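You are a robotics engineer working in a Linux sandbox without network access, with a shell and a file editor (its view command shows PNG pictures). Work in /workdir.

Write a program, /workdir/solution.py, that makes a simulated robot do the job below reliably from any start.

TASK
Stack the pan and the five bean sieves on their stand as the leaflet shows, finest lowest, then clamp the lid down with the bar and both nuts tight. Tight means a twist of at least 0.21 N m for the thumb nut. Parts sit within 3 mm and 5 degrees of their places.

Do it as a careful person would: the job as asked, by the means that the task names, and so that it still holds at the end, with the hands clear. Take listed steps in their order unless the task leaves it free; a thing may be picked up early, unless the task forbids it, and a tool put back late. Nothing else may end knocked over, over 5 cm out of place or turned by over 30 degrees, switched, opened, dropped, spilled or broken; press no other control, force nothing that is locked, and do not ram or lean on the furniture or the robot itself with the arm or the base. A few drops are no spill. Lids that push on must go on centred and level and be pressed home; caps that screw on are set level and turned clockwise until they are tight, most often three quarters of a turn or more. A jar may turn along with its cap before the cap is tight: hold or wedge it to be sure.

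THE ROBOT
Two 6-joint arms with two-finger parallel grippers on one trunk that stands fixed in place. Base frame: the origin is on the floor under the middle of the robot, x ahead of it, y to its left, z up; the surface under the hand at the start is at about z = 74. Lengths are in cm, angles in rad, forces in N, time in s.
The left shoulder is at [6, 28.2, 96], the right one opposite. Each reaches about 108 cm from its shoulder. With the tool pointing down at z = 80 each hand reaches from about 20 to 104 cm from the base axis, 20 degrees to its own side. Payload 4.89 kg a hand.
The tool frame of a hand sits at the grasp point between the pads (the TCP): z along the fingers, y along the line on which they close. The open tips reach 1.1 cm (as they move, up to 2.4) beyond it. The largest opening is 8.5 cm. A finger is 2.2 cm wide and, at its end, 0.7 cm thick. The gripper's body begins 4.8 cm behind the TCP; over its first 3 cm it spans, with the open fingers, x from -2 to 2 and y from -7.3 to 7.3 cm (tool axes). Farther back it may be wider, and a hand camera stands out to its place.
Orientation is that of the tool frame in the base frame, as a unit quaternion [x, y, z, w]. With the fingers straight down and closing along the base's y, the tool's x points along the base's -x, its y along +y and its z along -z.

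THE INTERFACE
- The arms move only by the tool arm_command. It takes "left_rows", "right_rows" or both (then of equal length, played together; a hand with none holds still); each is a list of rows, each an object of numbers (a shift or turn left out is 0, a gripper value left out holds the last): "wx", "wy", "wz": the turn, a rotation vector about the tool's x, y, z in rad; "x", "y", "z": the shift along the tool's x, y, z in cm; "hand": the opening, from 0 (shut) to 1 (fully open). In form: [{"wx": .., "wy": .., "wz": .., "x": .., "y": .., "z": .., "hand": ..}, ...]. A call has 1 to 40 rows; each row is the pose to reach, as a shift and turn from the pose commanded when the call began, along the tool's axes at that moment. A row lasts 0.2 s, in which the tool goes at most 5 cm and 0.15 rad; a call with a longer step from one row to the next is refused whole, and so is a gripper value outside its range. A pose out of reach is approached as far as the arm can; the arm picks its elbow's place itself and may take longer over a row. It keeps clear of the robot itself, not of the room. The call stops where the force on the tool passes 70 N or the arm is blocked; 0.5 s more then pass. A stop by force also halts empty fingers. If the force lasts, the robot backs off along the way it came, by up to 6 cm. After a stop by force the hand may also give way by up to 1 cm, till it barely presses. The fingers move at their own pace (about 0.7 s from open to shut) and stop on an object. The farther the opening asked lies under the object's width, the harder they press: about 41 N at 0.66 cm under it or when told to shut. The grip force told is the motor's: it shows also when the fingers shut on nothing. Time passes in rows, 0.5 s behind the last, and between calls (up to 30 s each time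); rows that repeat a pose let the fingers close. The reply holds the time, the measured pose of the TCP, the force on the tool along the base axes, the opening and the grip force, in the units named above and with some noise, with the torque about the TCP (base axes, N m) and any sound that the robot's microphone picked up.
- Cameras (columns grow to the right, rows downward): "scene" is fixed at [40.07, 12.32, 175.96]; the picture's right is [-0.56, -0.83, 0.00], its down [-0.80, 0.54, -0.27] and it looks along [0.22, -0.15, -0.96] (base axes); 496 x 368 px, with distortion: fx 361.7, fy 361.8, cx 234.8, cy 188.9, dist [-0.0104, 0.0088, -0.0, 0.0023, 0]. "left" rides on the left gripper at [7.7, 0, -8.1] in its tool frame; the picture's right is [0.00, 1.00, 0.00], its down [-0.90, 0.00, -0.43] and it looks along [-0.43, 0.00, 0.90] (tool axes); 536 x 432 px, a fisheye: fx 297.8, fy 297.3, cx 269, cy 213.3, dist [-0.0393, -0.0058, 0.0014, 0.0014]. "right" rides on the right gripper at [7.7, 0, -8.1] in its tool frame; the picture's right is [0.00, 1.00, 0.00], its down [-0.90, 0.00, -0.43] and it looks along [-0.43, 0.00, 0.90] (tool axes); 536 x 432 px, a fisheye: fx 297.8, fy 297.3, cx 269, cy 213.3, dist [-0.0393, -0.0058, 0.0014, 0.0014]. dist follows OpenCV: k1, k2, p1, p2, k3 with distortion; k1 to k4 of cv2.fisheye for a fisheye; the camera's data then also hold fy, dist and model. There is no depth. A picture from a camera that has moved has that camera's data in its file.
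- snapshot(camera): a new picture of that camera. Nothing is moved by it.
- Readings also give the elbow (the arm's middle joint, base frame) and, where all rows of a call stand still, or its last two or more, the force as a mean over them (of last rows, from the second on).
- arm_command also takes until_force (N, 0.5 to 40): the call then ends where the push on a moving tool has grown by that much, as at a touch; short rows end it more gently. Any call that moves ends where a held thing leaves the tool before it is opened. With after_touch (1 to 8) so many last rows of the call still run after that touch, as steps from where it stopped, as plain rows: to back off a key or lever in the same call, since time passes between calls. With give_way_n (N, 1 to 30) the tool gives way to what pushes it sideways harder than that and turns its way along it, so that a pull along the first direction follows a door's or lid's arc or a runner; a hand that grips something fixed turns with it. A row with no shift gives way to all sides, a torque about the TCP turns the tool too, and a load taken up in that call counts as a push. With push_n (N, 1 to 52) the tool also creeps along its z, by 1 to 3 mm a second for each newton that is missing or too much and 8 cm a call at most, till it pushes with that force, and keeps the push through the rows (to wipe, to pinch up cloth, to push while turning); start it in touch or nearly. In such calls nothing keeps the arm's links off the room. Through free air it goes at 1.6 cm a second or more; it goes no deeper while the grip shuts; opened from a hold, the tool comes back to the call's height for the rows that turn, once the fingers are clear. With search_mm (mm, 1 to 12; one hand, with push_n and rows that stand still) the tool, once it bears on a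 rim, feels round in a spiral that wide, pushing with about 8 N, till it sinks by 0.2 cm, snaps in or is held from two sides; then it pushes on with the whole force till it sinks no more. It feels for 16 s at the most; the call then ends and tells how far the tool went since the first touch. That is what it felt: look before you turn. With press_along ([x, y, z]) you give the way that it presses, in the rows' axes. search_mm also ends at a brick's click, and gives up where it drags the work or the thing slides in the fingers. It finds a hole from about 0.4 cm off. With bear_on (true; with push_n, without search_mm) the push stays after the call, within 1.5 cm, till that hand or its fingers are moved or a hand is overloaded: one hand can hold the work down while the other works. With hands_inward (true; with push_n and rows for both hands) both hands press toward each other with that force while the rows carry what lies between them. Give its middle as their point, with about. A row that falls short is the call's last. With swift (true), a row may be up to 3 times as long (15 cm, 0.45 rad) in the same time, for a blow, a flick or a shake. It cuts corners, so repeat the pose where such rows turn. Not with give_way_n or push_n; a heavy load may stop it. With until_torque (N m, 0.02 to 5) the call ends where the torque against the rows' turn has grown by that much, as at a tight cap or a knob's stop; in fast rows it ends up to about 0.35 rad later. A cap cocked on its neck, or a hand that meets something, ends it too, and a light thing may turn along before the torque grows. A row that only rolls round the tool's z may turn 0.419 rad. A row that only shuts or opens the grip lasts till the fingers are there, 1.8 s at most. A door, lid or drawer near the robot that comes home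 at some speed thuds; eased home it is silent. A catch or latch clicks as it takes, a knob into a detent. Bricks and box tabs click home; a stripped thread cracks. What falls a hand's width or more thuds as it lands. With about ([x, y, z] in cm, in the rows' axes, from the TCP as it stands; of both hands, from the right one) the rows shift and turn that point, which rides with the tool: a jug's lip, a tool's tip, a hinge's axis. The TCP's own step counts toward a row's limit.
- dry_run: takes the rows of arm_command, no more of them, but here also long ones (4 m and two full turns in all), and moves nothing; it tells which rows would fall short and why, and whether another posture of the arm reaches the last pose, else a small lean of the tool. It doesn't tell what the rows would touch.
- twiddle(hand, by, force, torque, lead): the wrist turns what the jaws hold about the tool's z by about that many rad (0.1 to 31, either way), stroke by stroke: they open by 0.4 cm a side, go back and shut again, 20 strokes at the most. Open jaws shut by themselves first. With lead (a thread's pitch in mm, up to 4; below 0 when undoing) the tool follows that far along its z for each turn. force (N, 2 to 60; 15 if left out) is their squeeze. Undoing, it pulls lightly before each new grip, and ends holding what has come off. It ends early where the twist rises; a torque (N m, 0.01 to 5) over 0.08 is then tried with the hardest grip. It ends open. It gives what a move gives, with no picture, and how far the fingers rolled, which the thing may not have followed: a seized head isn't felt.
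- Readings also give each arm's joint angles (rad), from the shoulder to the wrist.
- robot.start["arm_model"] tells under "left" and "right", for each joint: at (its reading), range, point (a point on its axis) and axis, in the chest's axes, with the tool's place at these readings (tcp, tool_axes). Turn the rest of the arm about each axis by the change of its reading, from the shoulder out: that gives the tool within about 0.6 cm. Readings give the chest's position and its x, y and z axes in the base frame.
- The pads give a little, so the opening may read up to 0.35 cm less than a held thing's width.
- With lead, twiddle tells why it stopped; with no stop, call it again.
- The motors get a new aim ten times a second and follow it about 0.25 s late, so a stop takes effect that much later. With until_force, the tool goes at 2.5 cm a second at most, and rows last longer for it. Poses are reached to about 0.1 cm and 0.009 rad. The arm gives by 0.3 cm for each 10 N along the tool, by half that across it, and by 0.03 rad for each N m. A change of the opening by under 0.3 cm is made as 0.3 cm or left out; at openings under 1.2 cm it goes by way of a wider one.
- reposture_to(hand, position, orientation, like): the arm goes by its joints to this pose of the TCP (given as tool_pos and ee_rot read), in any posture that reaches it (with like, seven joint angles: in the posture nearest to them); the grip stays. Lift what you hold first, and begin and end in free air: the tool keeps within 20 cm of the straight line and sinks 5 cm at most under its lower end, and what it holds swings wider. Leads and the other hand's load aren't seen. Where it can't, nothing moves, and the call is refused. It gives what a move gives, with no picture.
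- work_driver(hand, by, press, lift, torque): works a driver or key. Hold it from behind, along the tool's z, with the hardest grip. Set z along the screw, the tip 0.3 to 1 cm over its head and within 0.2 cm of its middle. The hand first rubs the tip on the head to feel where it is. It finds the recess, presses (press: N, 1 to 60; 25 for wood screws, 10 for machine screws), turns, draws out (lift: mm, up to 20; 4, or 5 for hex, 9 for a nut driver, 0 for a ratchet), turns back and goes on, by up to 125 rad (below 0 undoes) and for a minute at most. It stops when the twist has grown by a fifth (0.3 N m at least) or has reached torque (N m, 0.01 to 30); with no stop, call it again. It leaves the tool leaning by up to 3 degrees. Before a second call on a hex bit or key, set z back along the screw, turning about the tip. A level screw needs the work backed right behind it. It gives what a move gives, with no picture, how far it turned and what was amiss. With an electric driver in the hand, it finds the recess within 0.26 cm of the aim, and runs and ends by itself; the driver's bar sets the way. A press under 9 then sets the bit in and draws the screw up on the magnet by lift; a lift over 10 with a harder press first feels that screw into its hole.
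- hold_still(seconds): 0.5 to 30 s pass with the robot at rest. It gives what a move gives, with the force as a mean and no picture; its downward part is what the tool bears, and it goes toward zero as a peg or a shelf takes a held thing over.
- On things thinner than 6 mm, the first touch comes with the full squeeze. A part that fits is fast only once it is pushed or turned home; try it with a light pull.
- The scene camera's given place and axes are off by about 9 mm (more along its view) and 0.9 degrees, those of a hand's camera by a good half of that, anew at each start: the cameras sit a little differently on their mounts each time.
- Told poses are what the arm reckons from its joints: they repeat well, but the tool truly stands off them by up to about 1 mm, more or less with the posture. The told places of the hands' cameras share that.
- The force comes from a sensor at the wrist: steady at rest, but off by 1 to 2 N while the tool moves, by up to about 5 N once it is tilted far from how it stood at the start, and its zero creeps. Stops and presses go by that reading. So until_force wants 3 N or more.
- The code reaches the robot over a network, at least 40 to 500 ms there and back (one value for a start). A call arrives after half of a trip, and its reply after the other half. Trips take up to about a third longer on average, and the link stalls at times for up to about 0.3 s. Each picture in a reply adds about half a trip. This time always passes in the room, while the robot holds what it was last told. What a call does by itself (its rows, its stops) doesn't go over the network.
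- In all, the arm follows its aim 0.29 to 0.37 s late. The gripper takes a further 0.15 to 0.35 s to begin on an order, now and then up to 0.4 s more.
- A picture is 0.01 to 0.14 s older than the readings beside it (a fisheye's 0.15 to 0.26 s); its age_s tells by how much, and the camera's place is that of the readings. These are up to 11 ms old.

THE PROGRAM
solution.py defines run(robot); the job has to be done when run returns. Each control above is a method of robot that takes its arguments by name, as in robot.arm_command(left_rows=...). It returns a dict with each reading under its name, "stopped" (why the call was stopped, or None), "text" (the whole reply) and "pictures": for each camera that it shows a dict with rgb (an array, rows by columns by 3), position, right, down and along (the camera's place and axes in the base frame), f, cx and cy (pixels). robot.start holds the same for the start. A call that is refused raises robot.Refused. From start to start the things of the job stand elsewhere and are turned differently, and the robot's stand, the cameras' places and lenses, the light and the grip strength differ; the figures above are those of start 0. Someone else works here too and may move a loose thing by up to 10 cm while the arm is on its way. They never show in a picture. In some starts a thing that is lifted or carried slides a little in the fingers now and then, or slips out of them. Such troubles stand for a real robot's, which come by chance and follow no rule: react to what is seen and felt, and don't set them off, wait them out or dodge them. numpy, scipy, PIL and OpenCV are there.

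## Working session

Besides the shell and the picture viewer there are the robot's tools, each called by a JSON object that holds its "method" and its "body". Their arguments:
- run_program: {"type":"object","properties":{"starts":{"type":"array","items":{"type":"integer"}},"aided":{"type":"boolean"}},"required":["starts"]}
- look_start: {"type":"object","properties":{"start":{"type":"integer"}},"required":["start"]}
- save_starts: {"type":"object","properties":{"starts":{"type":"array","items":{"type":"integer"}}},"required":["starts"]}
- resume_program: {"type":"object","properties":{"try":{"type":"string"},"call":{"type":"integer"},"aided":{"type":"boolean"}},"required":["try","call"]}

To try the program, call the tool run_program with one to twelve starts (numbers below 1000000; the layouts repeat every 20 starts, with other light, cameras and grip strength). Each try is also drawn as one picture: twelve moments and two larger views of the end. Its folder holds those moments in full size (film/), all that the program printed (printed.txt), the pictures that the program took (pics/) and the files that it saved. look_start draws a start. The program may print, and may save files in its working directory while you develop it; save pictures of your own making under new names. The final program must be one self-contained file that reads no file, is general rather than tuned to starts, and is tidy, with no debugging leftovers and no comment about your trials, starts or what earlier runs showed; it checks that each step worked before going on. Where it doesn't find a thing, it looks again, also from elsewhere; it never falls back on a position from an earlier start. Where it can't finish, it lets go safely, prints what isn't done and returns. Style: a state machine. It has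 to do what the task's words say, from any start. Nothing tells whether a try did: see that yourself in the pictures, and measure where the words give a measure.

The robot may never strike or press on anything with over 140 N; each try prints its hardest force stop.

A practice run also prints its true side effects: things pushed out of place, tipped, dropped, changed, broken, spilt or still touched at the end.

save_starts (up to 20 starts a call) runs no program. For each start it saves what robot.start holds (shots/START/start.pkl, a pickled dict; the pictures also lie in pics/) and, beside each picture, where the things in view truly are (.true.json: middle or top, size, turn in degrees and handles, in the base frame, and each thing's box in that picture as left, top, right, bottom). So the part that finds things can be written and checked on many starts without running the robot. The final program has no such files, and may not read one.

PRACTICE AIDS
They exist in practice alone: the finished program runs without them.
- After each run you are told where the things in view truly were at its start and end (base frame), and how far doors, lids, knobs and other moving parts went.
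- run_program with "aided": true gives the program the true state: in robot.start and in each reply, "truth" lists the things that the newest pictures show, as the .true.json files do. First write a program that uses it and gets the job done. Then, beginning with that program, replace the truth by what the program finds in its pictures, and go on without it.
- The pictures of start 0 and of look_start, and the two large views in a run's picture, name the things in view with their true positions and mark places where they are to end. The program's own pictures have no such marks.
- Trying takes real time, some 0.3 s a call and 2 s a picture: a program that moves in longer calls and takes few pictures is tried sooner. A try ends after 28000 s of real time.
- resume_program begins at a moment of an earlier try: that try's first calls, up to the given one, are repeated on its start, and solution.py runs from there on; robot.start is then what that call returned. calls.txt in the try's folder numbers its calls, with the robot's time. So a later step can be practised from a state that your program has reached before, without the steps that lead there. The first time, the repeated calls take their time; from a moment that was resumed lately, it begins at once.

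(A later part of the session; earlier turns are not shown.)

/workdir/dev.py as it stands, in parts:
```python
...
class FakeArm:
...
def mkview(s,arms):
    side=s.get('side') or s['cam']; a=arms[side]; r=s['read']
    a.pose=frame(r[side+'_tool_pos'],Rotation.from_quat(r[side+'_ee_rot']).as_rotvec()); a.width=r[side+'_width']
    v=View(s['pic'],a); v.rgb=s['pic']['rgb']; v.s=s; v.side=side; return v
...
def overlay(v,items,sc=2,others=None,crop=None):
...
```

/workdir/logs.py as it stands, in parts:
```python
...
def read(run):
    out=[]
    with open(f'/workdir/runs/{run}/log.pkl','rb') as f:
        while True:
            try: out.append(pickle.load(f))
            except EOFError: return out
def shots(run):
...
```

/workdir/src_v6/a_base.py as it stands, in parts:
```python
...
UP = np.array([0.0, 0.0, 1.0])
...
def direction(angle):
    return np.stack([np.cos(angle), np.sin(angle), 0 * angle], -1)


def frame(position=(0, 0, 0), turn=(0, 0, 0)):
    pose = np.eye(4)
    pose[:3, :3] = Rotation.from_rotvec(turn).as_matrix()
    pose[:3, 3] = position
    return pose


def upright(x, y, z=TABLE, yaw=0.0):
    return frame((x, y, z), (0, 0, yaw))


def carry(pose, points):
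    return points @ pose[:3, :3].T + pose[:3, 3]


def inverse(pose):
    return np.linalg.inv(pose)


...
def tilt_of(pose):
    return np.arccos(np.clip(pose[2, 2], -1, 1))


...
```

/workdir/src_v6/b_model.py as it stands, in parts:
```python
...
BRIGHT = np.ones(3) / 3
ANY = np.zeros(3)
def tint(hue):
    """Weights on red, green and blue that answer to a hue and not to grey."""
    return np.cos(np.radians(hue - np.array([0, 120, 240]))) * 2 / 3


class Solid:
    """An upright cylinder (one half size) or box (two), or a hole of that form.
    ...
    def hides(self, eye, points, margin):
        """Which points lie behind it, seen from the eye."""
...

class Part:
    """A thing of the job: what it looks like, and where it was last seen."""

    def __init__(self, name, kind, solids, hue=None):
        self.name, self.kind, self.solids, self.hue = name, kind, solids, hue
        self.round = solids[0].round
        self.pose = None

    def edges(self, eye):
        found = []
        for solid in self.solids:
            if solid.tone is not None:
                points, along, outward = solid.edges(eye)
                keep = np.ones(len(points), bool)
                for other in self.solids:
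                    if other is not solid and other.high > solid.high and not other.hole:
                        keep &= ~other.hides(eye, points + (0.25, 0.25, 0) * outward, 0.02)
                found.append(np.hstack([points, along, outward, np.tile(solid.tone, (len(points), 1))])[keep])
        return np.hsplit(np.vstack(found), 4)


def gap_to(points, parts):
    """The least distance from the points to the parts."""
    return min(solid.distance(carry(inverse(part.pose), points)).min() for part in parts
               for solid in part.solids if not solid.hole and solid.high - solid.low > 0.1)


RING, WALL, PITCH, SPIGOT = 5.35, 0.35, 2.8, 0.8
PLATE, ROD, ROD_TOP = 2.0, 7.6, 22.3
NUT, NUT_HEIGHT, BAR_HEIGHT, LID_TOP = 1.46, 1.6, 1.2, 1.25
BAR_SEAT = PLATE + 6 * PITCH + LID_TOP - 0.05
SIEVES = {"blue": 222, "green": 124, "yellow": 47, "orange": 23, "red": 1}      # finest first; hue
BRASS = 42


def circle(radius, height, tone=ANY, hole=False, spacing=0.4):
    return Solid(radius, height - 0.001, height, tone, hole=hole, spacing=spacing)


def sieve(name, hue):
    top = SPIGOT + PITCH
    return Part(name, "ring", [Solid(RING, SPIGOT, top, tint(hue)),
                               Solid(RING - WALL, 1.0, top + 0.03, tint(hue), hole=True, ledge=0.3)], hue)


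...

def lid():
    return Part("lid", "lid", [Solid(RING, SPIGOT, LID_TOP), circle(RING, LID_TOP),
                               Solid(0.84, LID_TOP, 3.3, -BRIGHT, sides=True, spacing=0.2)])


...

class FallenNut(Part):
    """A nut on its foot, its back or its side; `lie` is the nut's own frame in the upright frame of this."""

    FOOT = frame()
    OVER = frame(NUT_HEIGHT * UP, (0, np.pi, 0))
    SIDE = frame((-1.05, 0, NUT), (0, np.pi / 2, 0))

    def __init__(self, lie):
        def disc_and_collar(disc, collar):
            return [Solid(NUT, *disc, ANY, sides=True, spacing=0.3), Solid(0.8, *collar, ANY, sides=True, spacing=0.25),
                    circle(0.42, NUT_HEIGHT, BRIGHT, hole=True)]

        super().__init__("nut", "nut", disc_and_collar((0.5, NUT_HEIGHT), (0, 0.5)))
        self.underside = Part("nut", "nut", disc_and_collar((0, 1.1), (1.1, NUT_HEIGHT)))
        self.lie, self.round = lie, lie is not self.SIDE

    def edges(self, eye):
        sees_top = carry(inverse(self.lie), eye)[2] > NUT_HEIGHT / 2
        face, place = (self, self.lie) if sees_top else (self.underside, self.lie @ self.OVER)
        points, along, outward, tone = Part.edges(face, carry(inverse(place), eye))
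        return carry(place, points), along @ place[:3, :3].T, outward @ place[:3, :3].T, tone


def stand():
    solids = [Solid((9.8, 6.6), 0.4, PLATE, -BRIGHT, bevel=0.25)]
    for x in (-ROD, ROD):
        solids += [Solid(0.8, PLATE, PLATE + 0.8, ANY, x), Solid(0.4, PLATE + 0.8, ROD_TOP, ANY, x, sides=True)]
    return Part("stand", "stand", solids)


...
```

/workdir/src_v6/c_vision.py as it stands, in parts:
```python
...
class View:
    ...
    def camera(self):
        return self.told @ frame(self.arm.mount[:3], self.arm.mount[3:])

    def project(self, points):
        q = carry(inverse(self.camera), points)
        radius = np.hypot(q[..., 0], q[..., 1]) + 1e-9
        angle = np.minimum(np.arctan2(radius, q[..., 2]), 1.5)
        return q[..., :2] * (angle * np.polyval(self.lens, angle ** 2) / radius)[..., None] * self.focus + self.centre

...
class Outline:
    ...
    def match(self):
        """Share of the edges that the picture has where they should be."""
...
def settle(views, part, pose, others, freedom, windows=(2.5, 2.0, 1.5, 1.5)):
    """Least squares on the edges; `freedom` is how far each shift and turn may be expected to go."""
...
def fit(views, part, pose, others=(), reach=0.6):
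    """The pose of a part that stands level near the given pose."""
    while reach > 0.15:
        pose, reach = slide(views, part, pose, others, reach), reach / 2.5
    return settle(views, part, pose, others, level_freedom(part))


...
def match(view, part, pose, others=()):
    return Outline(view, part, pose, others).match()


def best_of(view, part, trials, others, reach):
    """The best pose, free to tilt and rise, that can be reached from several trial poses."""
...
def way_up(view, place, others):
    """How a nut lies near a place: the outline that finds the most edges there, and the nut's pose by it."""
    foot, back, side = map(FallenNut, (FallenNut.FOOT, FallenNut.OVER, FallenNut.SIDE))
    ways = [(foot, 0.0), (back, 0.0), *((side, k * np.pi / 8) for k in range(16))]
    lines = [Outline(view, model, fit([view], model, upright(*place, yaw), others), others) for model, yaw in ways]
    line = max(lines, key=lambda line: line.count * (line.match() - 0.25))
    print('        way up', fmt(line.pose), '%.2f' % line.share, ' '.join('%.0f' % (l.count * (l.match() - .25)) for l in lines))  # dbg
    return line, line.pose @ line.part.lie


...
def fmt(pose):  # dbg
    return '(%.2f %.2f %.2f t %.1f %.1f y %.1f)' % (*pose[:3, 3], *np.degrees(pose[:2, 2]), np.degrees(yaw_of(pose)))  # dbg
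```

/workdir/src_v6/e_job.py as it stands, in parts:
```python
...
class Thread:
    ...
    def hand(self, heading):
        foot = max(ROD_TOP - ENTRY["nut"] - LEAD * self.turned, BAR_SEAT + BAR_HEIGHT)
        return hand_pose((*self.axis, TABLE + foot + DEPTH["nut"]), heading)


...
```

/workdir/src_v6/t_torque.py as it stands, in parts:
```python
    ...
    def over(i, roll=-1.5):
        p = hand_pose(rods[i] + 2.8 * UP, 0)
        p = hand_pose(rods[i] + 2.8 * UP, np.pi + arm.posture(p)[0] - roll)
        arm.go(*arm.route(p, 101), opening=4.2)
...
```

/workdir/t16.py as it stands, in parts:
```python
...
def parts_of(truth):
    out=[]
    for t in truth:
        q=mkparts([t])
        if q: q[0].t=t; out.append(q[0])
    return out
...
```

```bash
cd /workdir; cat dev.py logs.py; cat t32.py; sed -n 1,40p t6.py; grep -n "" runs/032_start76/dbg.txt | sed -n '/== approach red/,$p' | head -70 | cut -c1-170
```

```text
import numpy as np,cv2,time
np.set_printoptions(suppress=True,linewidth=220,precision=3)
from logs import *; from mont import mont
import glob,os
for _f in sorted(glob.glob('/workdir/src/[a-h]_*.py')): exec(compile(open(_f).read(),_f,'exec'))
class FakeArm:
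    def __init__(s,side): s.side=side; s.mount=np.zeros(6); s.calibrated=False
def mkview(s,arms):
    side=s.get('side') or s['cam']; a=arms[side]; r=s['read']
    a.pose=frame(r[side+'_tool_pos'],Rotation.from_quat(r[side+'_ee_rot']).as_rotvec()); a.width=r[side+'_width']
    v=View(s['pic'],a); v.rgb=s['pic']['rgb']; v.s=s; v.side=side; return v
def mkparts(truth):
    out=[]
    for t in truth:
        n=t['name']; p=None
        if 'stand' in n and 'sieve' in n: p=stand()
        elif 'pan' in n: p=pan()
        elif 'lid' in n: p=lid()
        elif 'sieve' in n and n.split()[0] in SIEVES: p=sieve(n.split()[0],SIEVES[n.split()[0]])
        elif 'clamp bar' in n: p=bar()
        elif 'thumb nut' in n: p=nut('nut')
        if p: p.pose=upright(*t['centre'][:2],t['foot_top_z'][0],np.radians(t['yaw'])); p.true=p.pose.copy(); out.append(p)
    return out
def alltruth(S):
    T={}
    for s in S:
        for t in s['truth'] or []: T.setdefault((t['name'],round(t['centre'][0]),round(t['centre'][1])),t)
    return list(T.values())
def overlay(v,items,sc=2,others=None,crop=None):
    im=cv2.resize(v.rgb[...,::-1].copy(),None,fx=sc,fy=sc,interpolation=cv2.INTER_CUBIC)
    for part,pose in items:
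        l=Outline(v,part,pose,[p for p in (others or []) if p is not part])
        if not l.count: continue
        o,f=l.offsets(2.5)
        for u,g in zip(l.pixels,(f>.03)&(abs(o)<1)):
            cv2.circle(im,tuple(np.round(((u+.5)*sc-.5)*16).astype(int)),14,(0,255,0) if g else (255,0,255),-1,cv2.LINE_AA,4)
    if crop: im=im[crop[1]*sc:crop[3]*sc,crop[0]*sc:crop[2]*sc]
    return im
RUNS=['007_start%d'%i for i in(1,2,3,7,10,12,15,16)]

def old(run,idx,arms): return [mkview(pickle.load(open('/workdir/runs/%s/snap_%03d.pkl'%(run,i),'rb')),arms) for i in idx]
def case(e):
    a=FakeArm(e['shot']['side']); a.mount=e['mount']; a.calibrated=True
    return mkview(e['shot'],{a.side:a}),mkparts(e['others']),np.array(e['t']['centre'])
import pickle,numpy as np
def read(run):
    out=[]
    with open(f'/workdir/runs/{run}/log.pkl','rb') as f:
        while True:
            try: out.append(pickle.load(f))
            except EOFError: return out
def shots(run):
    "list of dict(side,pic,read,truth,call)"
    last={}; out=[]
    for i,(n,k,r) in enumerate(read(run)):
        if 'left_tool_pos' in r or 'right_tool_pos' in r: last={**last,**{a:b for a,b in r.items() if a not in('pictures','truth')}}
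        if n=='snapshot':
            t=r.get('truth'); t=t['things'] if isinstance(t,dict) else t
            out.append(dict(side=k['camera'],pic=r['pictures'][k['camera']],read=last,truth=t,call=i))
    return out
from t6 import *
for lay_i,(x,y,yaw),lie in ((3,(78.3,-23.4,30),FallenNut.SIDE),(9,(91.8,-52.8,12),FallenNut.SIDE),(9,(91.8,-52.8,0),FallenNut.OVER),(15,(66.7,-52.6,0),FallenNut.OVER),(15,(66.7,-54,0),FallenNut.FOOT),(9,(91.8,-52.8,0),FallenNut.FOOT)):
    J=setup(lay_i)
    for p in J.order[:-1]:
        if p.kind!='nut': J.vacated.append(p.pose)
        J.placed.append(p)
    J.put_stand(J.stand.pose); n=J.order[-1]; n.pose=upright(x,y,TABLE,np.radians(yaw))@lie
    t=time.time(); c,a,g,rel,er=J.choose(n)
    print(lay_i,'cost %.1f'%c,a and a.side,g is not None and fmt(g),rel is not None and fmt(rel),er.__name__,'%.1fs'%(time.time()-t))
    if g is not None:
        h=a.underside(g,4.2); print('    front %.1f back %.1f ymin %.1f wrist %.1f wall %.1f'%((h[:,0]-.7*(h[:,2]-74)).max(),J.back,h[:,1].min(),a.right_edge(g),J.wall))
from dev import *
import sys,lay
from multiprocessing import Pool
class Rb:
    def __init__(s,st): s.start=st; s.clock=0; s.n=0
def setup(i):
    st=pickle.load(open(f'shots/{i}/start.pkl','rb')); J=Job(Rb(st)); P=mkparts(lay.layout(i)); nuts=[p for p in P if p.name=='nut']
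    for p in [J.stand]+J.order:
        q=nuts.pop() if p.kind=='nut' else [q for q in P if q.name==p.name][0]; p.pose=q.pose
    J.wall=min(J.wall,*(p.pose[1,3]-20 for p in J.others())); J.back=max(p.pose[0,3] for p in J.others())+6.5; J.pair_nuts(); return J
def one(i):
    J=setup(i); s='%2d '%i; t=time.time()
    for p in J.order:
        c,a,g,rel,er=J.choose(p)
        if np.isinf(c): s+='%s NONE|'%p.name[:3]; J.placed.append(p); J.put_stand(J.stand.pose); continue
        if rel is not None:
            d=(rel-g)[:3,3]
            s+='DRAG %s(%s c%.0f g%.1f lean%.1f)'%(p.name[:3],d[:2].round(0),c,J.clearance(a,g,p,p.pose),np.pi-tilt_of(g)); p.pose=shifted(p.pose,d); c,a,g=J.plan(p,p.pose)
        J.arm=a; J.part=p; J.hold=inverse(g)@p.pose; J.goal=J.seat(p); a.roll=a.roll_at(g); gap=J.clearance(a,g,p,p.pose); d=J.delivery()
        if p.kind in('bar','nut') or gap<1.5: s+='%s %s c%.0f g%.1f|'%(p.name[:3],a.side[0],c,min(gap,9))
        J.placed.append(p); J.put_stand(J.stand.pose)
    return s+' %.1fs'%(time.time()-t)
if __name__=='__main__':
    for s in Pool(4).map(one,range(20)): print(s)
148:== approach red right t 332.1 call 172
149:        propped 0.40 (47.70 5.48 75.29 t 4.8 -9.2 y 0.1) 0.94 0.38
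150:        propped 0.57 (47.79 5.65 75.08 t 0.2 -12.1 y 0.0) 0.94 0.38
151:        propped 0.23 (43.10 -3.96 77.89 t -16.2 -16.1 y -2.5) 0.58 0.09
152:      find red 0.40 None
153:        propped 0.40 (47.29 5.25 75.16 t 5.7 -8.1 y 0.2) 1.00 0.32
154:        propped 0.70 (47.92 4.85 74.99 t -10.5 -1.0 y 0.0) 1.00 0.62
155:      find red 0.64 (47.92 4.85 74.99 t -10.5 -1.0 y 0.0)
156:        propped 0.40 (48.34 5.20 75.20 t -9.9 -0.6 y 0.0) 0.86 0.35
157:        propped 0.72 (47.74 5.02 75.60 t -1.2 -1.2 y -0.0) 0.86 0.46
158:        propped 0.21 (50.68 9.70 78.70 t 32.5 0.1 y -0.0) 0.57 0.15
159:      find red 0.40 None
160:        propped 0.40 (47.97 4.90 74.99 t -10.4 -1.7 y 0.1) 1.00 0.61
161:        propped 0.68 (47.97 4.90 75.04 t -11.0 1.3 y -0.0) 1.00 0.63
162:      find red 0.65 (47.97 4.90 75.04 t -11.0 1.3 y -0.0)
163:        propped 0.40 (48.21 4.80 75.08 t -9.2 -0.3 y -0.0) 0.86 0.29
164:        propped 0.72 (47.62 5.00 75.73 t -0.5 1.4 y 0.0) 0.86 0.38
165:        propped 0.24 (51.09 0.53 78.46 t 32.4 -0.2 y -0.0) 0.56 0.13
166:      find red 0.40 None
167:        propped 0.40 (47.97 4.85 74.93 t -10.8 2.3 y -0.0) 1.00 0.60
168:        propped 0.68 (47.55 4.87 75.98 t 1.3 0.3 y -0.0) 1.00 0.56
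169:      find red 0.40 None
170:        propped 0.40 (47.76 4.82 75.11 t -5.9 2.3 y -0.2) 0.73 0.61
171:        propped 0.96 (47.62 4.94 75.92 t -0.4 -0.3 y 0.0) 0.70 0.67
172:        propped 0.20 (46.40 14.68 73.99 t 0.1 0.3 y 0.0) 0.59 0.15
173:      find red 0.60 (47.62 4.94 75.92 t -0.4 -0.3 y 0.0)
174:        propped 0.40 (47.62 4.96 75.82 t -0.1 0.0 y 0.0) 0.92 0.51
175:        propped 0.59 (47.62 4.96 75.81 t 0.3 0.3 y -0.0) 0.92 0.53
176:        propped 0.21 (52.10 0.70 78.46 t 0.0 -32.5 y 0.0) 0.52 0.09
177:      find red 0.40 None
178:        propped 0.40 (47.55 4.89 75.96 t 0.6 -0.1 y 0.0) 1.00 0.56
179:        propped 0.70 (47.95 4.90 75.00 t -11.3 1.6 y -0.0) 1.00 0.65
180:      find red 0.67 (47.95 4.90 75.00 t -11.3 1.6 y -0.0)
181:        propped 0.40 (48.19 4.76 75.05 t -8.9 0.4 y -0.1) 0.85 0.31
182:        propped 0.74 (46.46 5.26 75.04 t 8.0 -5.7 y 0.6) 0.89 0.35
183:        propped 0.25 (53.52 0.77 76.86 t -0.0 -32.3 y -0.0) 0.56 0.11
184:      find red 0.40 None
185:        propped 0.40 (47.95 4.87 74.96 t -11.3 2.5 y -0.0) 1.00 0.67
186:        propped 0.67 (47.93 4.88 75.00 t -10.7 1.3 y -0.0) 1.00 0.64
187:      find red 0.66 (47.93 4.88 75.00 t -10.7 1.3 y -0.0)
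188:red: it does not stay where it is seen
189:== recover red left t 424.0 call 208
190:== locate red left t 428.9 call 210
191:        propped 0.40 (47.92 4.86 74.96 t -10.5 2.1 y -0.0) 1.00 0.66
192:        propped 0.67 (47.92 4.88 74.99 t -10.6 1.5 y -0.0) 1.00 0.66
193:      find red 0.68 (47.92 4.88 74.99 t -10.6 1.5 y -0.0)
194:== approach red left t 432.4 call 213
195:        propped 0.40 (48.14 4.80 75.12 t -8.4 -0.2 y -0.0) 0.86 0.33
196:        propped 0.74 (47.58 4.99 75.74 t -0.7 1.0 y 0.0) 0.86 0.38
197:        propped 0.24 (55.25 -2.32 77.82 t -22.6 22.4 y 5.3) 0.46 0.13
198:      find red 0.40 None
199:        propped 0.40 (47.94 4.85 74.99 t -11.0 2.4 y -0.0) 1.00 0.64
200:        propped 0.68 (47.94 4.85 75.00 t -10.8 0.0 y 0.0) 1.00 0.57
201:      find red 0.53 (47.94 4.85 74.99 t -11.0 2.4 y -0.0)
202:        propped 0.40 (48.17 4.75 75.11 t -9.1 0.5 y -0.1) 0.87 0.28
203:        propped 0.73 (46.55 4.99 75.02 t 11.0 -0.3 y -0.0) 0.89 0.32
204:        propped 0.23 (52.12 0.14 77.02 t 32.5 -0.1 y -0.0) 0.63 0.11
205:      find red 0.40 None
206:        propped 0.40 (47.97 4.86 74.93 t -11.5 3.0 y -0.0) 1.00 0.64
207:        propped 0.67 (47.96 4.88 74.97 t -11.1 1.6 y -0.0) 1.00 0.65
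208:      find red 0.67 (47.96 4.88 74.97 t -11.1 1.6 y -0.0)
209:        propped 0.40 (48.17 4.80 75.09 t -9.0 -0.2 y -0.0) 0.86 0.31
210:        propped 0.73 (46.57 4.99 74.96 t 10.9 -0.7 y -0.0) 0.88 0.34
211:        propped 0.25 (53.39 0.74 76.87 t 0.1 -32.5 y 0.1) 0.55 0.11
212:      find red 0.40 None
213:        propped 0.40 (47.96 4.89 74.95 t -11.4 2.2 y -0.0) 1.00 0.67
214:        propped 0.67 (47.94 4.91 75.00 t -11.1 1.3 y -0.0) 1.00 0.64
215:      find red 0.66 (47.94 4.91 75.00 t -11.1 1.3 y -0.0)
216:        propped 0.40 (48.21 4.78 75.04 t -8.6 0.3 y -0.0) 0.85 0.28
217:        propped 0.74 (46.54 5.01 75.03 t 11.0 -1.0 y -0.0) 0.88 0.36
```

```bash
cd /workdir; grep mount runs/032_start76/dbg.txt runs/028_start1051/printed.txt | cut -c1-200; sed -n 135,148p runs/032_start76/dbg.txt | cut -c1-150
cat > t33.py <<'E'
from dev import *
import re
def load(run,f='dbg.txt'):
    arms={s:FakeArm(s) for s in('left','right')}
    txt=open(f'/workdir/runs/{run}/{f}').read()
    for m in re.finditer(r'mount (\w+) \[([^\]]+)\]',txt): arms[m[1]].mount=np.array(m[2].split(),float); arms[m[1]].calibrated=True
    return arms,shots(run)
if __name__=='__main__':
    arms,S=load('032_start76'); S=[s for s in S if s['call']>168]
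    print([(s['call'],s['side'],np.round(s['read'][s['side']+'_tool_pos'])) for s in S[:14]])
    V=[mkview(s,arms) for s in S[:8]]
    ims=[]
    for v in V[:6]:
        c=v.project(np.array([47.8,5,77.]))[::1].astype(int); x0=int(np.clip(c[0]-125,0,536-250)); y0=int(np.clip(c[1]-125,0,432-250))
        ims.append(cv2.resize(v.rgb[y0:y0+250,x0:x0+250,::-1].copy(),None,fx=2,fy=2,interpolation=cv2.INTER_CUBIC))
    cv2.imwrite('v/a.png',np.vstack([np.hstack(ims[:3]),np.hstack(ims[3:])]))
E
python3 t33.py
```

```text
runs/032_start76/dbg.txt:      mount left [ 3.800e-02  4.897e-01 -7.300e-01 -9.800e-03  3.000e-03  6.000e-04] ['stand', 'blue', 'green', 'yellow', 'orange', 'red', 'bar'] (67.05 -16.68 74.00 t 0.0 0.0
runs/032_start76/dbg.txt:      mount right [-0.3169 -0.1422  0.0696 -0.0042  0.0032  0.0043] ['stand', 'blue', 'green', 'yellow', 'orange', 'red', 'bar'] (67.22 -16.59 74.00 t 0.0 0.0 y 91.2)
runs/028_start1051/printed.txt:      mount left [ 0.7989  0.4783 -0.3633 -0.002   0.0056  0.012 ] ['stand', 'blue', 'green', 'yellow', 'orange', 'red', 'bar'] (57.11 -22.43 74.00 t 0.0 0.0 y 80.7)
runs/028_start1051/printed.txt:      mount right [ 0.279  -0.4573 -0.3614  0.0056  0.0012  0.0014] ['stand', 'blue', 'green', 'yellow', 'orange', 'red', 'bar'] (57.21 -22.27 74.00 t 0.0 0.0 y 80.7)
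      find red 0.85 (56.86 5.18 74.00 t 0.0 0.0 y 0.0)
      grasp left (51.68 5.18 77.80 t 0.0 0.0 y 90.0) cost 5.4 moved 0.20 gap 11.94 lift False
== take red left t 306.8 call 159
      grip 0.44 [-0.06 -0.16  1.11] (51.62 5.16 77.82 t 0.0 -0.2 y 90.2)
== lift red left t 313.9 call 162
      in hand red (-0.05 5.01 3.82 t -0.2 -0.0 y 90.2) 0.96 | loose (-0.06 5.01 3.83 t 0.1 0.0 y 90.2) 0.96 
== sight red left t 317.4 call 165
   [166 t=320.2 stopped in row 10 (left hand): the held thing left the tool; the commanded pose is now the]
red: the left arm stopped: stopped in row 10 (left hand): the held thing left the tool; the commanded pose is now the measured one
== recover red left t 320.2 call 166
== locate red left t 323.4 call 168
        propped 0.68 (47.68 5.22 75.16 t 7.1 -10.6 y 0.5) 1.00 0.64
      find red 0.51 (47.68 5.22 75.16 t 7.1 -10.6 y 0.5)
== approach red right t 332.1 call 172
[(172, 'right', array([ 56.,  -1., 108.])), (175, 'right', array([44.,  5., 89.])), (179, 'left', array([ 45.,   5., 108.])), (183, 'right', array([42.,  5., 86.])), (187, 'left', array([ 45.,   5., 108.])), (190, 'left', array([42.,  5., 87.])), (193, 'left', array([ 45.,   5., 108.])), (196, 'left', array([ 64.,  14., 110.])), (199, 'left', array([42.,  5., 89.])), (202, 'left', array([ 45.,   5., 108.])), (205, 'left', array([42.,  5., 87.])), (208, 'left', array([ 45.,   5., 108.])), (213, 'left', array([ 45.,   5., 108.])), (216, 'left', array([41.,  5., 87.]))]
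```

View /workdir/v/a.png

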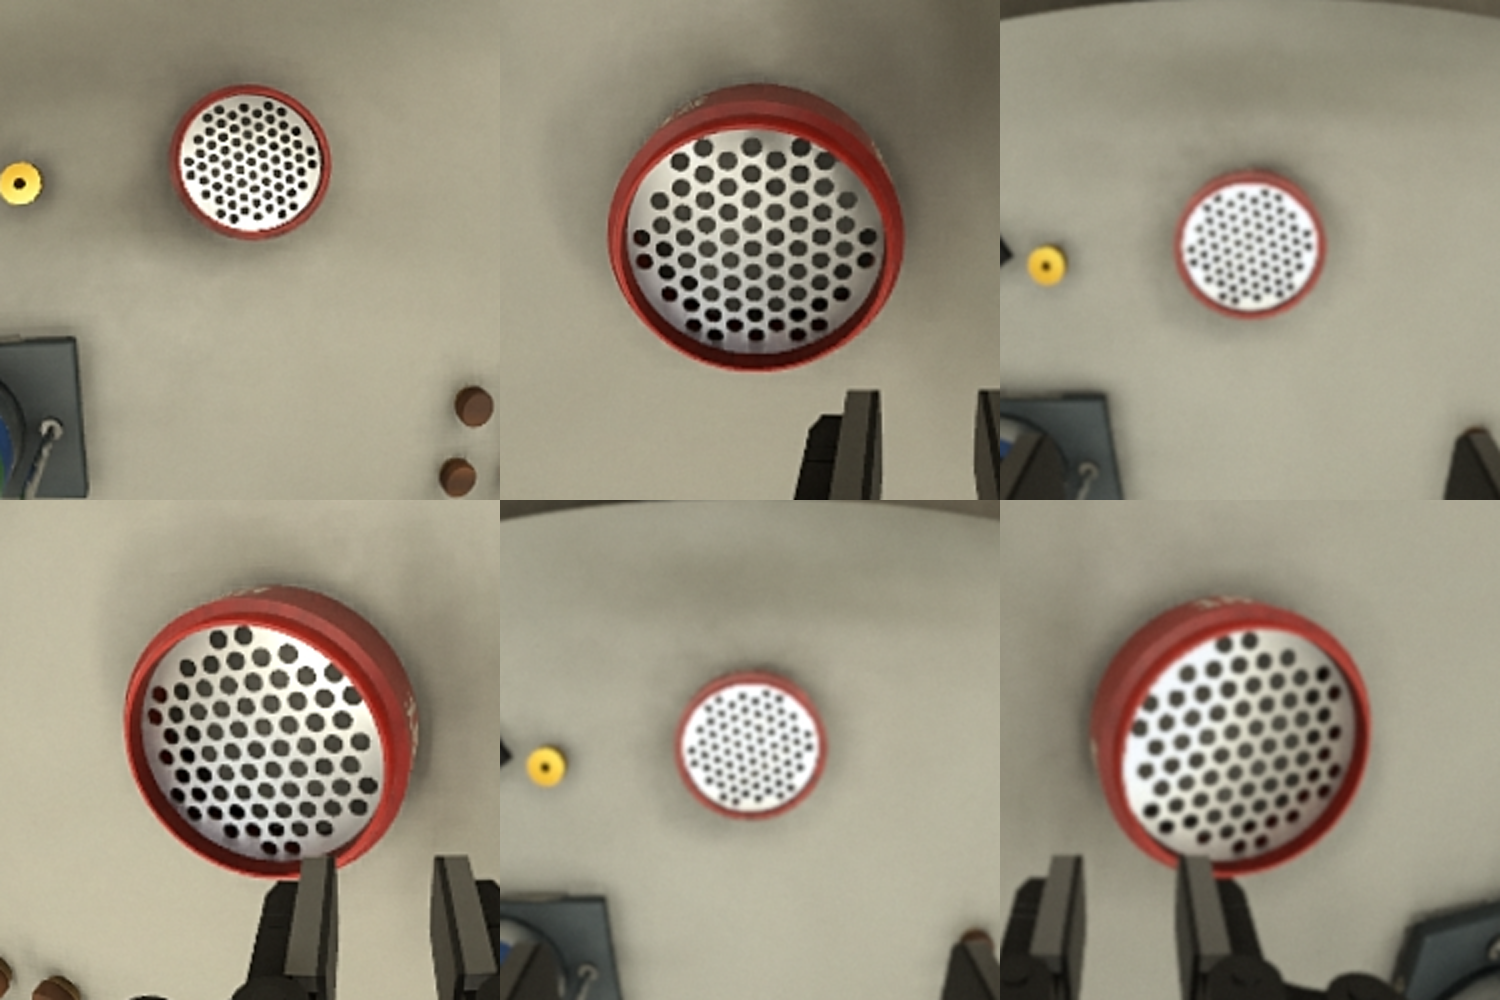

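```bash
cd /workdir; cat mkcases.py; ls cases | head; ls -la cases | wc -l; cat t29.py | head -50; ls runs | tr '\n' ' '
```

```text
# extract light-weight cases (fallen nuts, tilted rings) from logs, one run at a time
from t16 import *
import sys,pickle,gc
os.makedirs('cases',exist_ok=True)
for run in sys.argv[1:]:
    arms=cal(run if not run.startswith('018') else '017_start52'); seen={}
    for s in shots(run):
        if s['side']=='scene' or not s['truth'] or (s['call']<25 and not run.startswith('018')): continue
        v=mkview(s,arms); P=parts_of(s['truth'])
        for p in P:
            t=p.t; c=np.array(t['centre']); d=np.linalg.norm(c-v.camera[:3,3])
            if p.kind in('stand','bar') or c[2]>80 or d>48 or d<15: continue
            if p.kind!='nut' and t['tilt']<5: continue
            O=[q for q in P if q is not p and q.t['tilt']<5 and q.t['centre'][2]<95 and np.linalg.norm(np.array(q.t['centre'])-v.hand[:3,3])>7]
            if not v.shows(c[None]+0.8*UP,O)[0] or v.arm.width<2.0 or abs(v.arm.width-2.93)<.2 or abs(v.arm.width-3.4)<.1: continue
            l=seen.setdefault((p.name,t['tilt'],round(c[0]),round(c[1])),[])
            eye=v.camera[:3,3]
            if all(np.linalg.norm(eye-e['eye'])>3 for e in l) and (t['tilt']>5 or d<25):
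                l.append(dict(run=run,d=d,call=s['call'],shot=s,eye=eye,t=t,others=[q.t for q in O],mount=arms[s['side']].mount))
    out=[e for k,l in seen.items() for e in sorted(l,key=lambda e:e['d'])[:5 if k[1]>5 else 1]]
    pickle.dump(out,open(f'cases/{run}.pkl','wb')); print(run,len(out),flush=True); del seen,out; gc.collect()
016_start0.pkl
016_start10.pkl
016_start3.pkl
016_start4.pkl
018_start52.pkl
019_start1001.pkl
019_start1002.pkl
019_start1005.pkl
019_start1008.pkl
019_start1012.pkl
24
# true and false sightings of fallen nuts in high views
from t16 import *
import gc
def work(run):
    arms=cal(run); out=[]; seen=[]
    for s in shots(run):
        if s['side']=='scene' or not s['truth'] or s['call']<25: continue
        v=mkview(s,arms)
        if v.hand[2,3]<107 or v.arm.width<8: continue
        if any(np.abs(v.hand-h).max()<1 for h in seen): continue
        seen.append(v.hand); P=parts_of(s['truth'])
        O=[q for q in P if q.t['tilt']<5 and (q.kind!='nut' or q.t['centre'][2]>80)]
        with contextlib.redirect_stdout(io.StringIO()): f=toppled(v,nut('n'),BENCH,O)
        for ce,pose in f:
            c=carry(pose,.8*UP); t=min(s['truth'],key=lambda t:np.linalg.norm(np.array(t['centre'])-c))
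            out.append('%s c%d %.2f at %s t%.0f nearest %s %.1f'%(run[4:],s['call'],ce,c.round(0),np.degrees(tilt_of(pose)),t['name'],np.linalg.norm(np.array(t['centre'])-c)))
        for q in P:
            if q.kind=='nut' and q not in O and v.shows(np.array([q.t['centre']])+.8*UP,O)[0] and not any(np.linalg.norm(carry(p,.8*UP)-q.t['centre'])<1.5 for _,p in f): out.append('%s c%d MISSED %s t%d d%.0f'%(run[4:],s['call'],q.t['centre'],q.t['tilt'],np.linalg.norm(q.t['centre']-v.camera[:3,3])))
    return out
for run in sys.argv[1:]:
    print('\n'.join(work(run)),flush=True); gc.collect()
002_start12 003_start0 004_start0 005_start0 006_start0 007_start1 007_start10 007_start12 007_start15 007_start16 007_start2 007_start3 007_start7 008_start0 008_start2 008_start3 008_start5 009_start0 010_start0 011_start11 012_start21 012_start27 012_start29 012_start38 013_start22 013_start23 013_start24 013_start25 013_start26 013_start28 013_start30 013_start33 014_start28 015_start28 016_start0 016_start10 016_start3 016_start4 017_start40 017_start47 017_start49 017_start51 017_start52 017_start54 017_start55 017_start56 018_start52 019_start1001 019_start1002 019_start1005 019_start1008 019_start1012 019_start1014 019_start1017 019_start1019 020_start1023 020_start1024 020_start1026 020_start1027 020_start1029 020_start1030 020_start1034 020_start1039 021_start60 021_start61 021_start62 021_start63 021_start64 021_start65 021_start66 021_start67 022_start66 023_start66 024_start66 025_start66 026_start66 027_start66 028_start1040 028_start1043 028_start1046 028_start1049 028_start1051 028_start1053 028_start1055 028_start1058 029_start1046 030_start1055 031_start1046 032_start68 032_start69 032_start70 032_start71 032_start72 032_start73 032_start74 032_start75 032_start76 032_start77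 032_start78 032_start79 
```

```bash
cd /workdir; cat t16.py | head -40; python3 - <<'E'
import re
p='/workdir/src/b_model.py'; s=open(p).read()
a=s.index('class Part:'); b=s.index('def gap_to')
s=s[:a]+'''class Part:
    """A thing of the job: what it looks like, and where it was last seen.

    `underside` holds the solids that it shows when it stands upside down, and `lie` is where it lies in its frame.
    """

    def __init__(self, name, kind, solids, hue=None, underside=None, lie=np.eye(4)):
        self.name, self.kind, self.solids, self.hue = name, kind, solids, hue
        self.underside, self.lie = underside, lie
        self.round = solids[0].round and tilt_of(lie) % np.pi == 0
        self.over = frame(solids[0].high * UP, (0, np.pi, 0))
        self.side = frame((-(solids[0].low + solids[0].high) / 2, 0, solids[0].half[0]), (0, np.pi / 2, 0))
        self.pose = None

    def lying(self, lie):
        return Part(self.name, self.kind, self.solids, self.hue, self.underside, lie)

    def edges(self, eye):
        place, solids = self.lie, self.solids
        if self.underside and carry(inverse(place), eye)[2] < solids[0].high / 2:
            place, solids = place @ self.over, self.underside
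        eye, found = carry(inverse(place), eye), []
        for solid in solids:
            if solid.tone is not None:
                points, along, outward = solid.edges(eye)
                keep = np.ones(len(points), bool)
                for other in solids:
                    if other is not solid and other.high > solid.high and not other.hole:
                        keep &= ~other.hides(eye, points + (0.25, 0.25, 0) * outward, 0.02)
                found.append(np.hstack([points, along, outward, np.tile(solid.tone, (len(points), 1))])[keep])
        points, along, outward, tone = np.hsplit(np.vstack(found), 4)
        return carry(place, points), along @ place[:3, :3].T, outward @ place[:3, :3].T, tone


'''+s[b:]
a=s.index('def sieve('); b=s.index('def lid():')
s=s[:a]+'''def ring_underside(tone):
    return [Solid(RING, 0, PITCH, tone), Solid(SPIGOT_RADIUS, PITCH, RING_TOP),
            Solid(SPIGOT_RADIUS - 0.3, PITCH - 0.1, RING_TOP, tone, hole=True)]


def sieve(name, hue):
    solids = [Solid(RING, SPIGOT, RING_TOP, tint(hue)),
              Solid(RING - WALL, 1.0, RING_TOP + 0.03, tint(hue), hole=True, ledge=0.3)]
    return Part(name, "ring", solids, hue, ring_underside(tint(hue)))


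def pan():
    solids = [Solid(RING, SPIGOT, RING_TOP, ANY), circle(RING - 0.04, RING_TOP),
              Solid(RING - WALL, 1.0, RING_TOP, ANY, hole=True), circle(RING - WALL, RING_TOP, hole=True)]
    return Part("pan", "ring", solids, None, ring_underside(ANY))


'''+s[b:]
a=s.index('class FallenNut'); b=s.index('def stand():')
s=s[:a]+'''def fallen_nut():
    def disc_and_collar(disc, collar):
        return [Solid(NUT, *disc, ANY, sides=True, spacing=0.3), Solid(0.8, *collar, ANY, sides=True, spacing=0.25),
                circle(0.42, NUT_HEIGHT, BRIGHT, hole=True)]

    return Part("nut", "nut", disc_and_collar((0.5, NUT_HEIGHT), (0, 0.5)), None,
                disc_and_collar((0, 1.1), (1.1, NUT_HEIGHT)))


'''+s[b:]
s=s.replace('RING, WALL, PITCH, SPIGOT = 5.35, 0.35, 2.8, 0.8\n','RING, WALL, PITCH = 5.35, 0.35, 2.8\nSPIGOT, SPIGOT_RADIUS, RING_TOP = 0.8, 4.95, 3.6\n')
open(p,'w').write(s)
p='/workdir/src/c_vision.py'; s=open(p).read()
s=s.replace('''    foot, back, side = map(FallenNut, (FallenNut.FOOT, FallenNut.OVER, FallenNut.SIDE))
    ways = [(foot, 0.0), (back, 0.0), *((side, k * np.pi / 8) for k in range(16))]
''','''    part = fallen_nut()
    ways = [(part, 0.0), (part.lying(part.over), 0.0), *((part.lying(part.side), k * np.pi / 8) for k in range(16))]
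''')
open(p,'w').write(s)
E
cat > t34.py <<'E'
from t33 import *
arms,S=load('032_start76'); S=[s for s in S if s['call']>168]
V=[mkview(s,arms) for s in S[:12]]
p=sieve('red',1); m=p.lying(p.over); print(m.round, p.lying(p.side).round)
ims=[]
for v in V:
    pose=fit([v],m,upright(47.8,5),(),1.0); lo=settle([v],m,pose,(),(.5,.5,.5,.1,.1,0),(3,2,1.5,1.5))
    up=fit([v],p,upright(47.8,5),(),1.0)
    print(v.side,v.hand[:3,3].round(),fmt(pose),'%.2f'%match(v,m,pose),fmt(lo),'%.2f'%match(v,m,lo),'upright %.2f'%match(v,p,up))
    c=v.project(np.array([47.8,5,77.])).astype(int); x0=int(np.clip(c[0]-100,0,536-200)); y0=int(np.clip(c[1]-100,0,432-200))
    ims.append(overlay(v,[(m,pose)],3,crop=(x0,y0,x0+200,y0+200)))
cv2.imwrite('v/a.png',np.hstack([ims[i] for i in (1,3,5)]))
E
python3 t34.py
```

```text
from t15 import *
import sys,io,contextlib
def parts_of(truth):
    out=[]
    for t in truth:
        q=mkparts([t])
        if q: q[0].t=t; out.append(q[0])
    return out
if __name__=='__main__':
  done={}
  for run in ('016_start0','016_start3','016_start10','016_start4'):
    arms=cal(run)
    for s in shots(run):
        if s['side']=='scene' or s['call']<40: continue
        v=mkview(s,arms); P=parts_of(s['truth'])
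        for p in P:
            t=p.t; c=np.array(t['centre'])
            if (p.kind=='nut')!=(sys.argv[1]=='nut') or p.kind=='stand' or c[2]>81 or v.hand[2,3]<84: continue
            if t['tilt']<5 and not (p.kind=='nut' and c[2]>75): continue
            O=[q for q in P if q is not p and q.t['tilt']<5 and q.t['centre'][2]<90]
            if not v.shows(c[None]+UP,O)[0]: continue
            key=(run,p.name,t['tilt'],round(c[0])); done[key]=done.get(key,0)+1
            if done[key]>5: continue
            t0=time.time(); buf=io.StringIO(); area=((c[0]-12,c[0]+12),(c[1]-12,c[1]+12))
            with contextlib.redirect_stdout(buf): f=(toppled if p.kind=='nut' else propped)(v,p,area,O)
            lv=sightings(v,p,area,O)
            txt='%s c%d %s tilt %d d%.0f level %s '%(run[9:],s['call'],p.name,t['tilt'],np.linalg.norm(c-v.camera[:3,3]),['%.2f'%e[0] for e in lv])
            for ce,pose in f: txt+=' | %.2f err %s tilt %.0f'%(ce,(carry(pose,UP*{'ring':1.8,'nut':.8,'bar':.6,'lid':1.65}[p.kind])-c).round(1),np.degrees(tilt_of(pose)))
            print(txt,'%.1fs'%(time.time()-t0))
            if not f or p.kind=='nut': print(buf.getvalue().split('\n')[0])
True False
right [ 56.  -1. 108.] (47.74 5.04 74.00 t 0.0 0.0 y 0.0) 1.00 (47.74 5.04 74.02 t 0.1 -0.2 y 0.0) 1.00 upright 0.47
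right [44.  5. 89.] (47.79 5.02 74.00 t 0.0 0.0 y 0.0) 0.94 (47.78 5.00 74.04 t 0.1 0.1 y -0.0) 0.92 upright 0.22
left [ 45.   5. 108.] (47.59 4.87 74.00 t 0.0 0.0 y 0.0) 0.96 (47.66 4.88 74.02 t -2.0 -0.3 y -0.0) 0.99 upright 0.35
right [42.  5. 86.] (47.79 5.05 74.00 t 0.0 0.0 y 0.0) 0.92 (47.75 5.02 74.06 t 0.2 0.2 y -0.0) 0.92 upright 0.24
left [ 45.   5. 108.] (47.63 4.90 74.00 t 0.0 0.0 y 0.0) 0.97 (47.69 4.91 74.03 t -1.8 -0.5 y -0.0) 0.99 upright 0.26
left [42.  5. 87.] (47.67 4.91 74.00 t 0.0 0.0 y 0.0) 0.86 (47.71 4.88 73.97 t -0.6 0.5 y 0.0) 0.85 upright 0.22
left [ 45.   5. 108.] (47.63 4.86 74.00 t 0.0 0.0 y 0.0) 0.97 (47.65 4.88 74.00 t -0.5 -0.5 y -0.0) 0.99 upright 0.24
left [ 64.  14. 110.] (47.57 4.87 74.00 t 0.0 0.0 y 0.0) 0.94 (47.46 4.79 73.87 t 1.8 1.2 y -0.0) 1.00 upright 0.41
left [42.  5. 89.] (47.65 4.91 74.00 t 0.0 0.0 y 0.0) 0.86 (47.65 4.88 74.03 t -0.3 1.0 y 0.0) 0.87 upright 0.17
left [ 45.   5. 108.] (47.60 4.89 74.00 t 0.0 0.0 y 0.0) 0.96 (47.65 4.91 74.07 t -1.9 -0.5 y -0.0) 0.99 upright 0.32
left [42.  5. 87.] (47.62 4.92 74.00 t 0.0 0.0 y 0.0) 0.87 (47.66 4.88 73.97 t -0.6 0.5 y 0.0) 0.88 upright 0.24
left [ 45.   5. 108.] (47.59 4.87 74.00 t 0.0 0.0 y 0.0) 0.99 (47.65 4.86 74.03 t -1.6 0.2 y 0.0) 0.99 upright 0.34
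```

View /workdir/v/a.png

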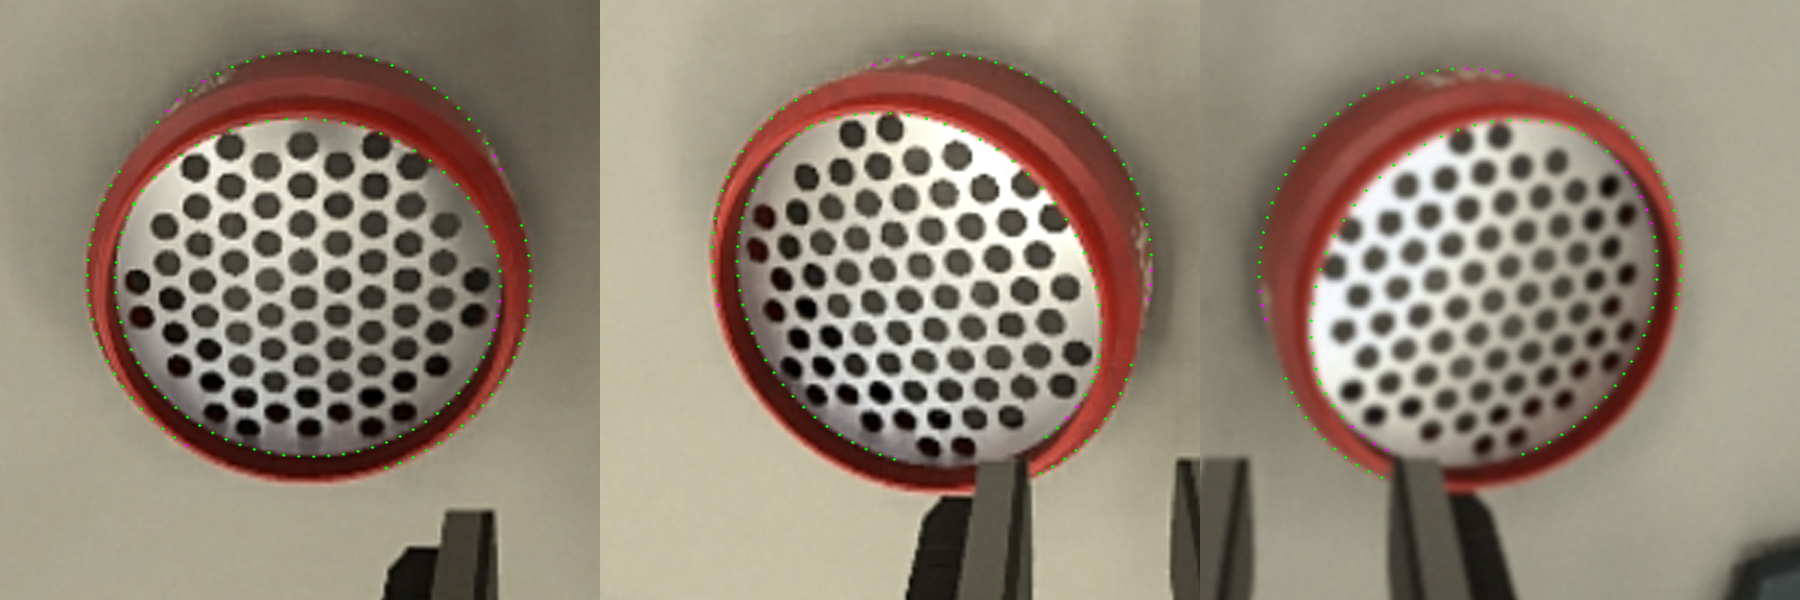

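```bash
cd /workdir; sed -i 's/solids\[0\].round and tilt_of(lie) % np.pi == 0/solids[0].round and abs(lie[2, 2]) > 0.5/' src/b_model.py
cat > t35.py <<'E'
from t33 import *
from t16 import parts_of
arms,S=load('028_start1051','printed.txt')
ims=[];seen=[]
for s in S:
    if s['side']=='scene' or not s['truth']: continue
    t=[t for t in s['truth'] if 'pan' in t['name'] and t['tilt']>100]
    if not t: continue
    t=t[0]; v=mkview(s,arms); c=np.array(t['centre'])
    if any(np.abs(v.hand-h).max()<1 for h in seen): continue
    seen.append(v.hand); O=[q for q in parts_of(s['truth']) if q.t['tilt']<5]
    p=pan(); trials=[frame(c,l)@p.over@frame(1.8*UP)@frame(-3.6*UP)@frame(1.8*UP) for l in [np.zeros(3),*(0.2*direction(np.arange(8)*np.pi/4))]]
    trials=[frame(c,l)@frame(-1.8*UP)@p.over for l in [np.zeros(3),*(0.2*direction(np.arange(8)*np.pi/4))]]
    pose=best_of(v,p,trials,O,1.0)
    ups=[frame(c,l)@frame(-1.8*UP) for l in [np.zeros(3),*(0.2*direction(np.arange(8)*np.pi/4))]]; up=best_of(v,p,ups,O,1.0)
    print(s['call'],v.hand[:3,3].round(),c,t['tilt'],carry(pose,1.8*UP).round(2),'%.0f %.2f'%(np.degrees(tilt_of(pose)),match(v,p,pose,O)),'up %.2f'%match(v,p,up,O))
    q=v.project(c).astype(int); x0=int(np.clip(q[0]-100,0,536-200)); y0=int(np.clip(q[1]-100,0,432-200))
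    ims.append((np.linalg.norm(c-v.camera[:3,3]),overlay(v,[(p,pose)],3,O,crop=(x0,y0,x0+200,y0+200))))
ims.sort(key=lambda e:e[0]); cv2.imwrite('v/a.png',np.hstack([e[1] for e in ims[:3]]))
E
python3 t35.py
```

```text
54 [ 52. -21. 106.] [ 53.8 -36.7  76.8] 168 [ 53.89 -36.65  76.72] 170 0.74 up 0.53
57 [ 58. -28. 108.] [ 53.8 -36.7  76.8] 168 [ 53.81 -36.47  76.59] 169 0.67 up 0.54
60 [ 49. -35.  87.] [ 53.8 -36.7  76.8] 168 [ 53.79 -36.6   76.83] 167 0.75 up 0.52
63 [ 51. -37. 108.] [ 53.8 -36.7  76.8] 168 [ 53.75 -36.59  76.73] 170 0.80 up 0.62
72 [ 50. -41.  87.] [ 53.8 -36.7  76.8] 168 [ 53.83 -36.59  76.91] 170 0.86 up 0.47
92 [ 49. -40.  86.] [ 53.8 -36.9  76.8] 169 [ 53.83 -36.72  76.67] 171 0.58 up 0.40
127 [ 51. -41.  87.] [ 53.8 -36.9  76.8] 169 [ 53.81 -36.73  76.91] 170 0.77 up 0.54
```

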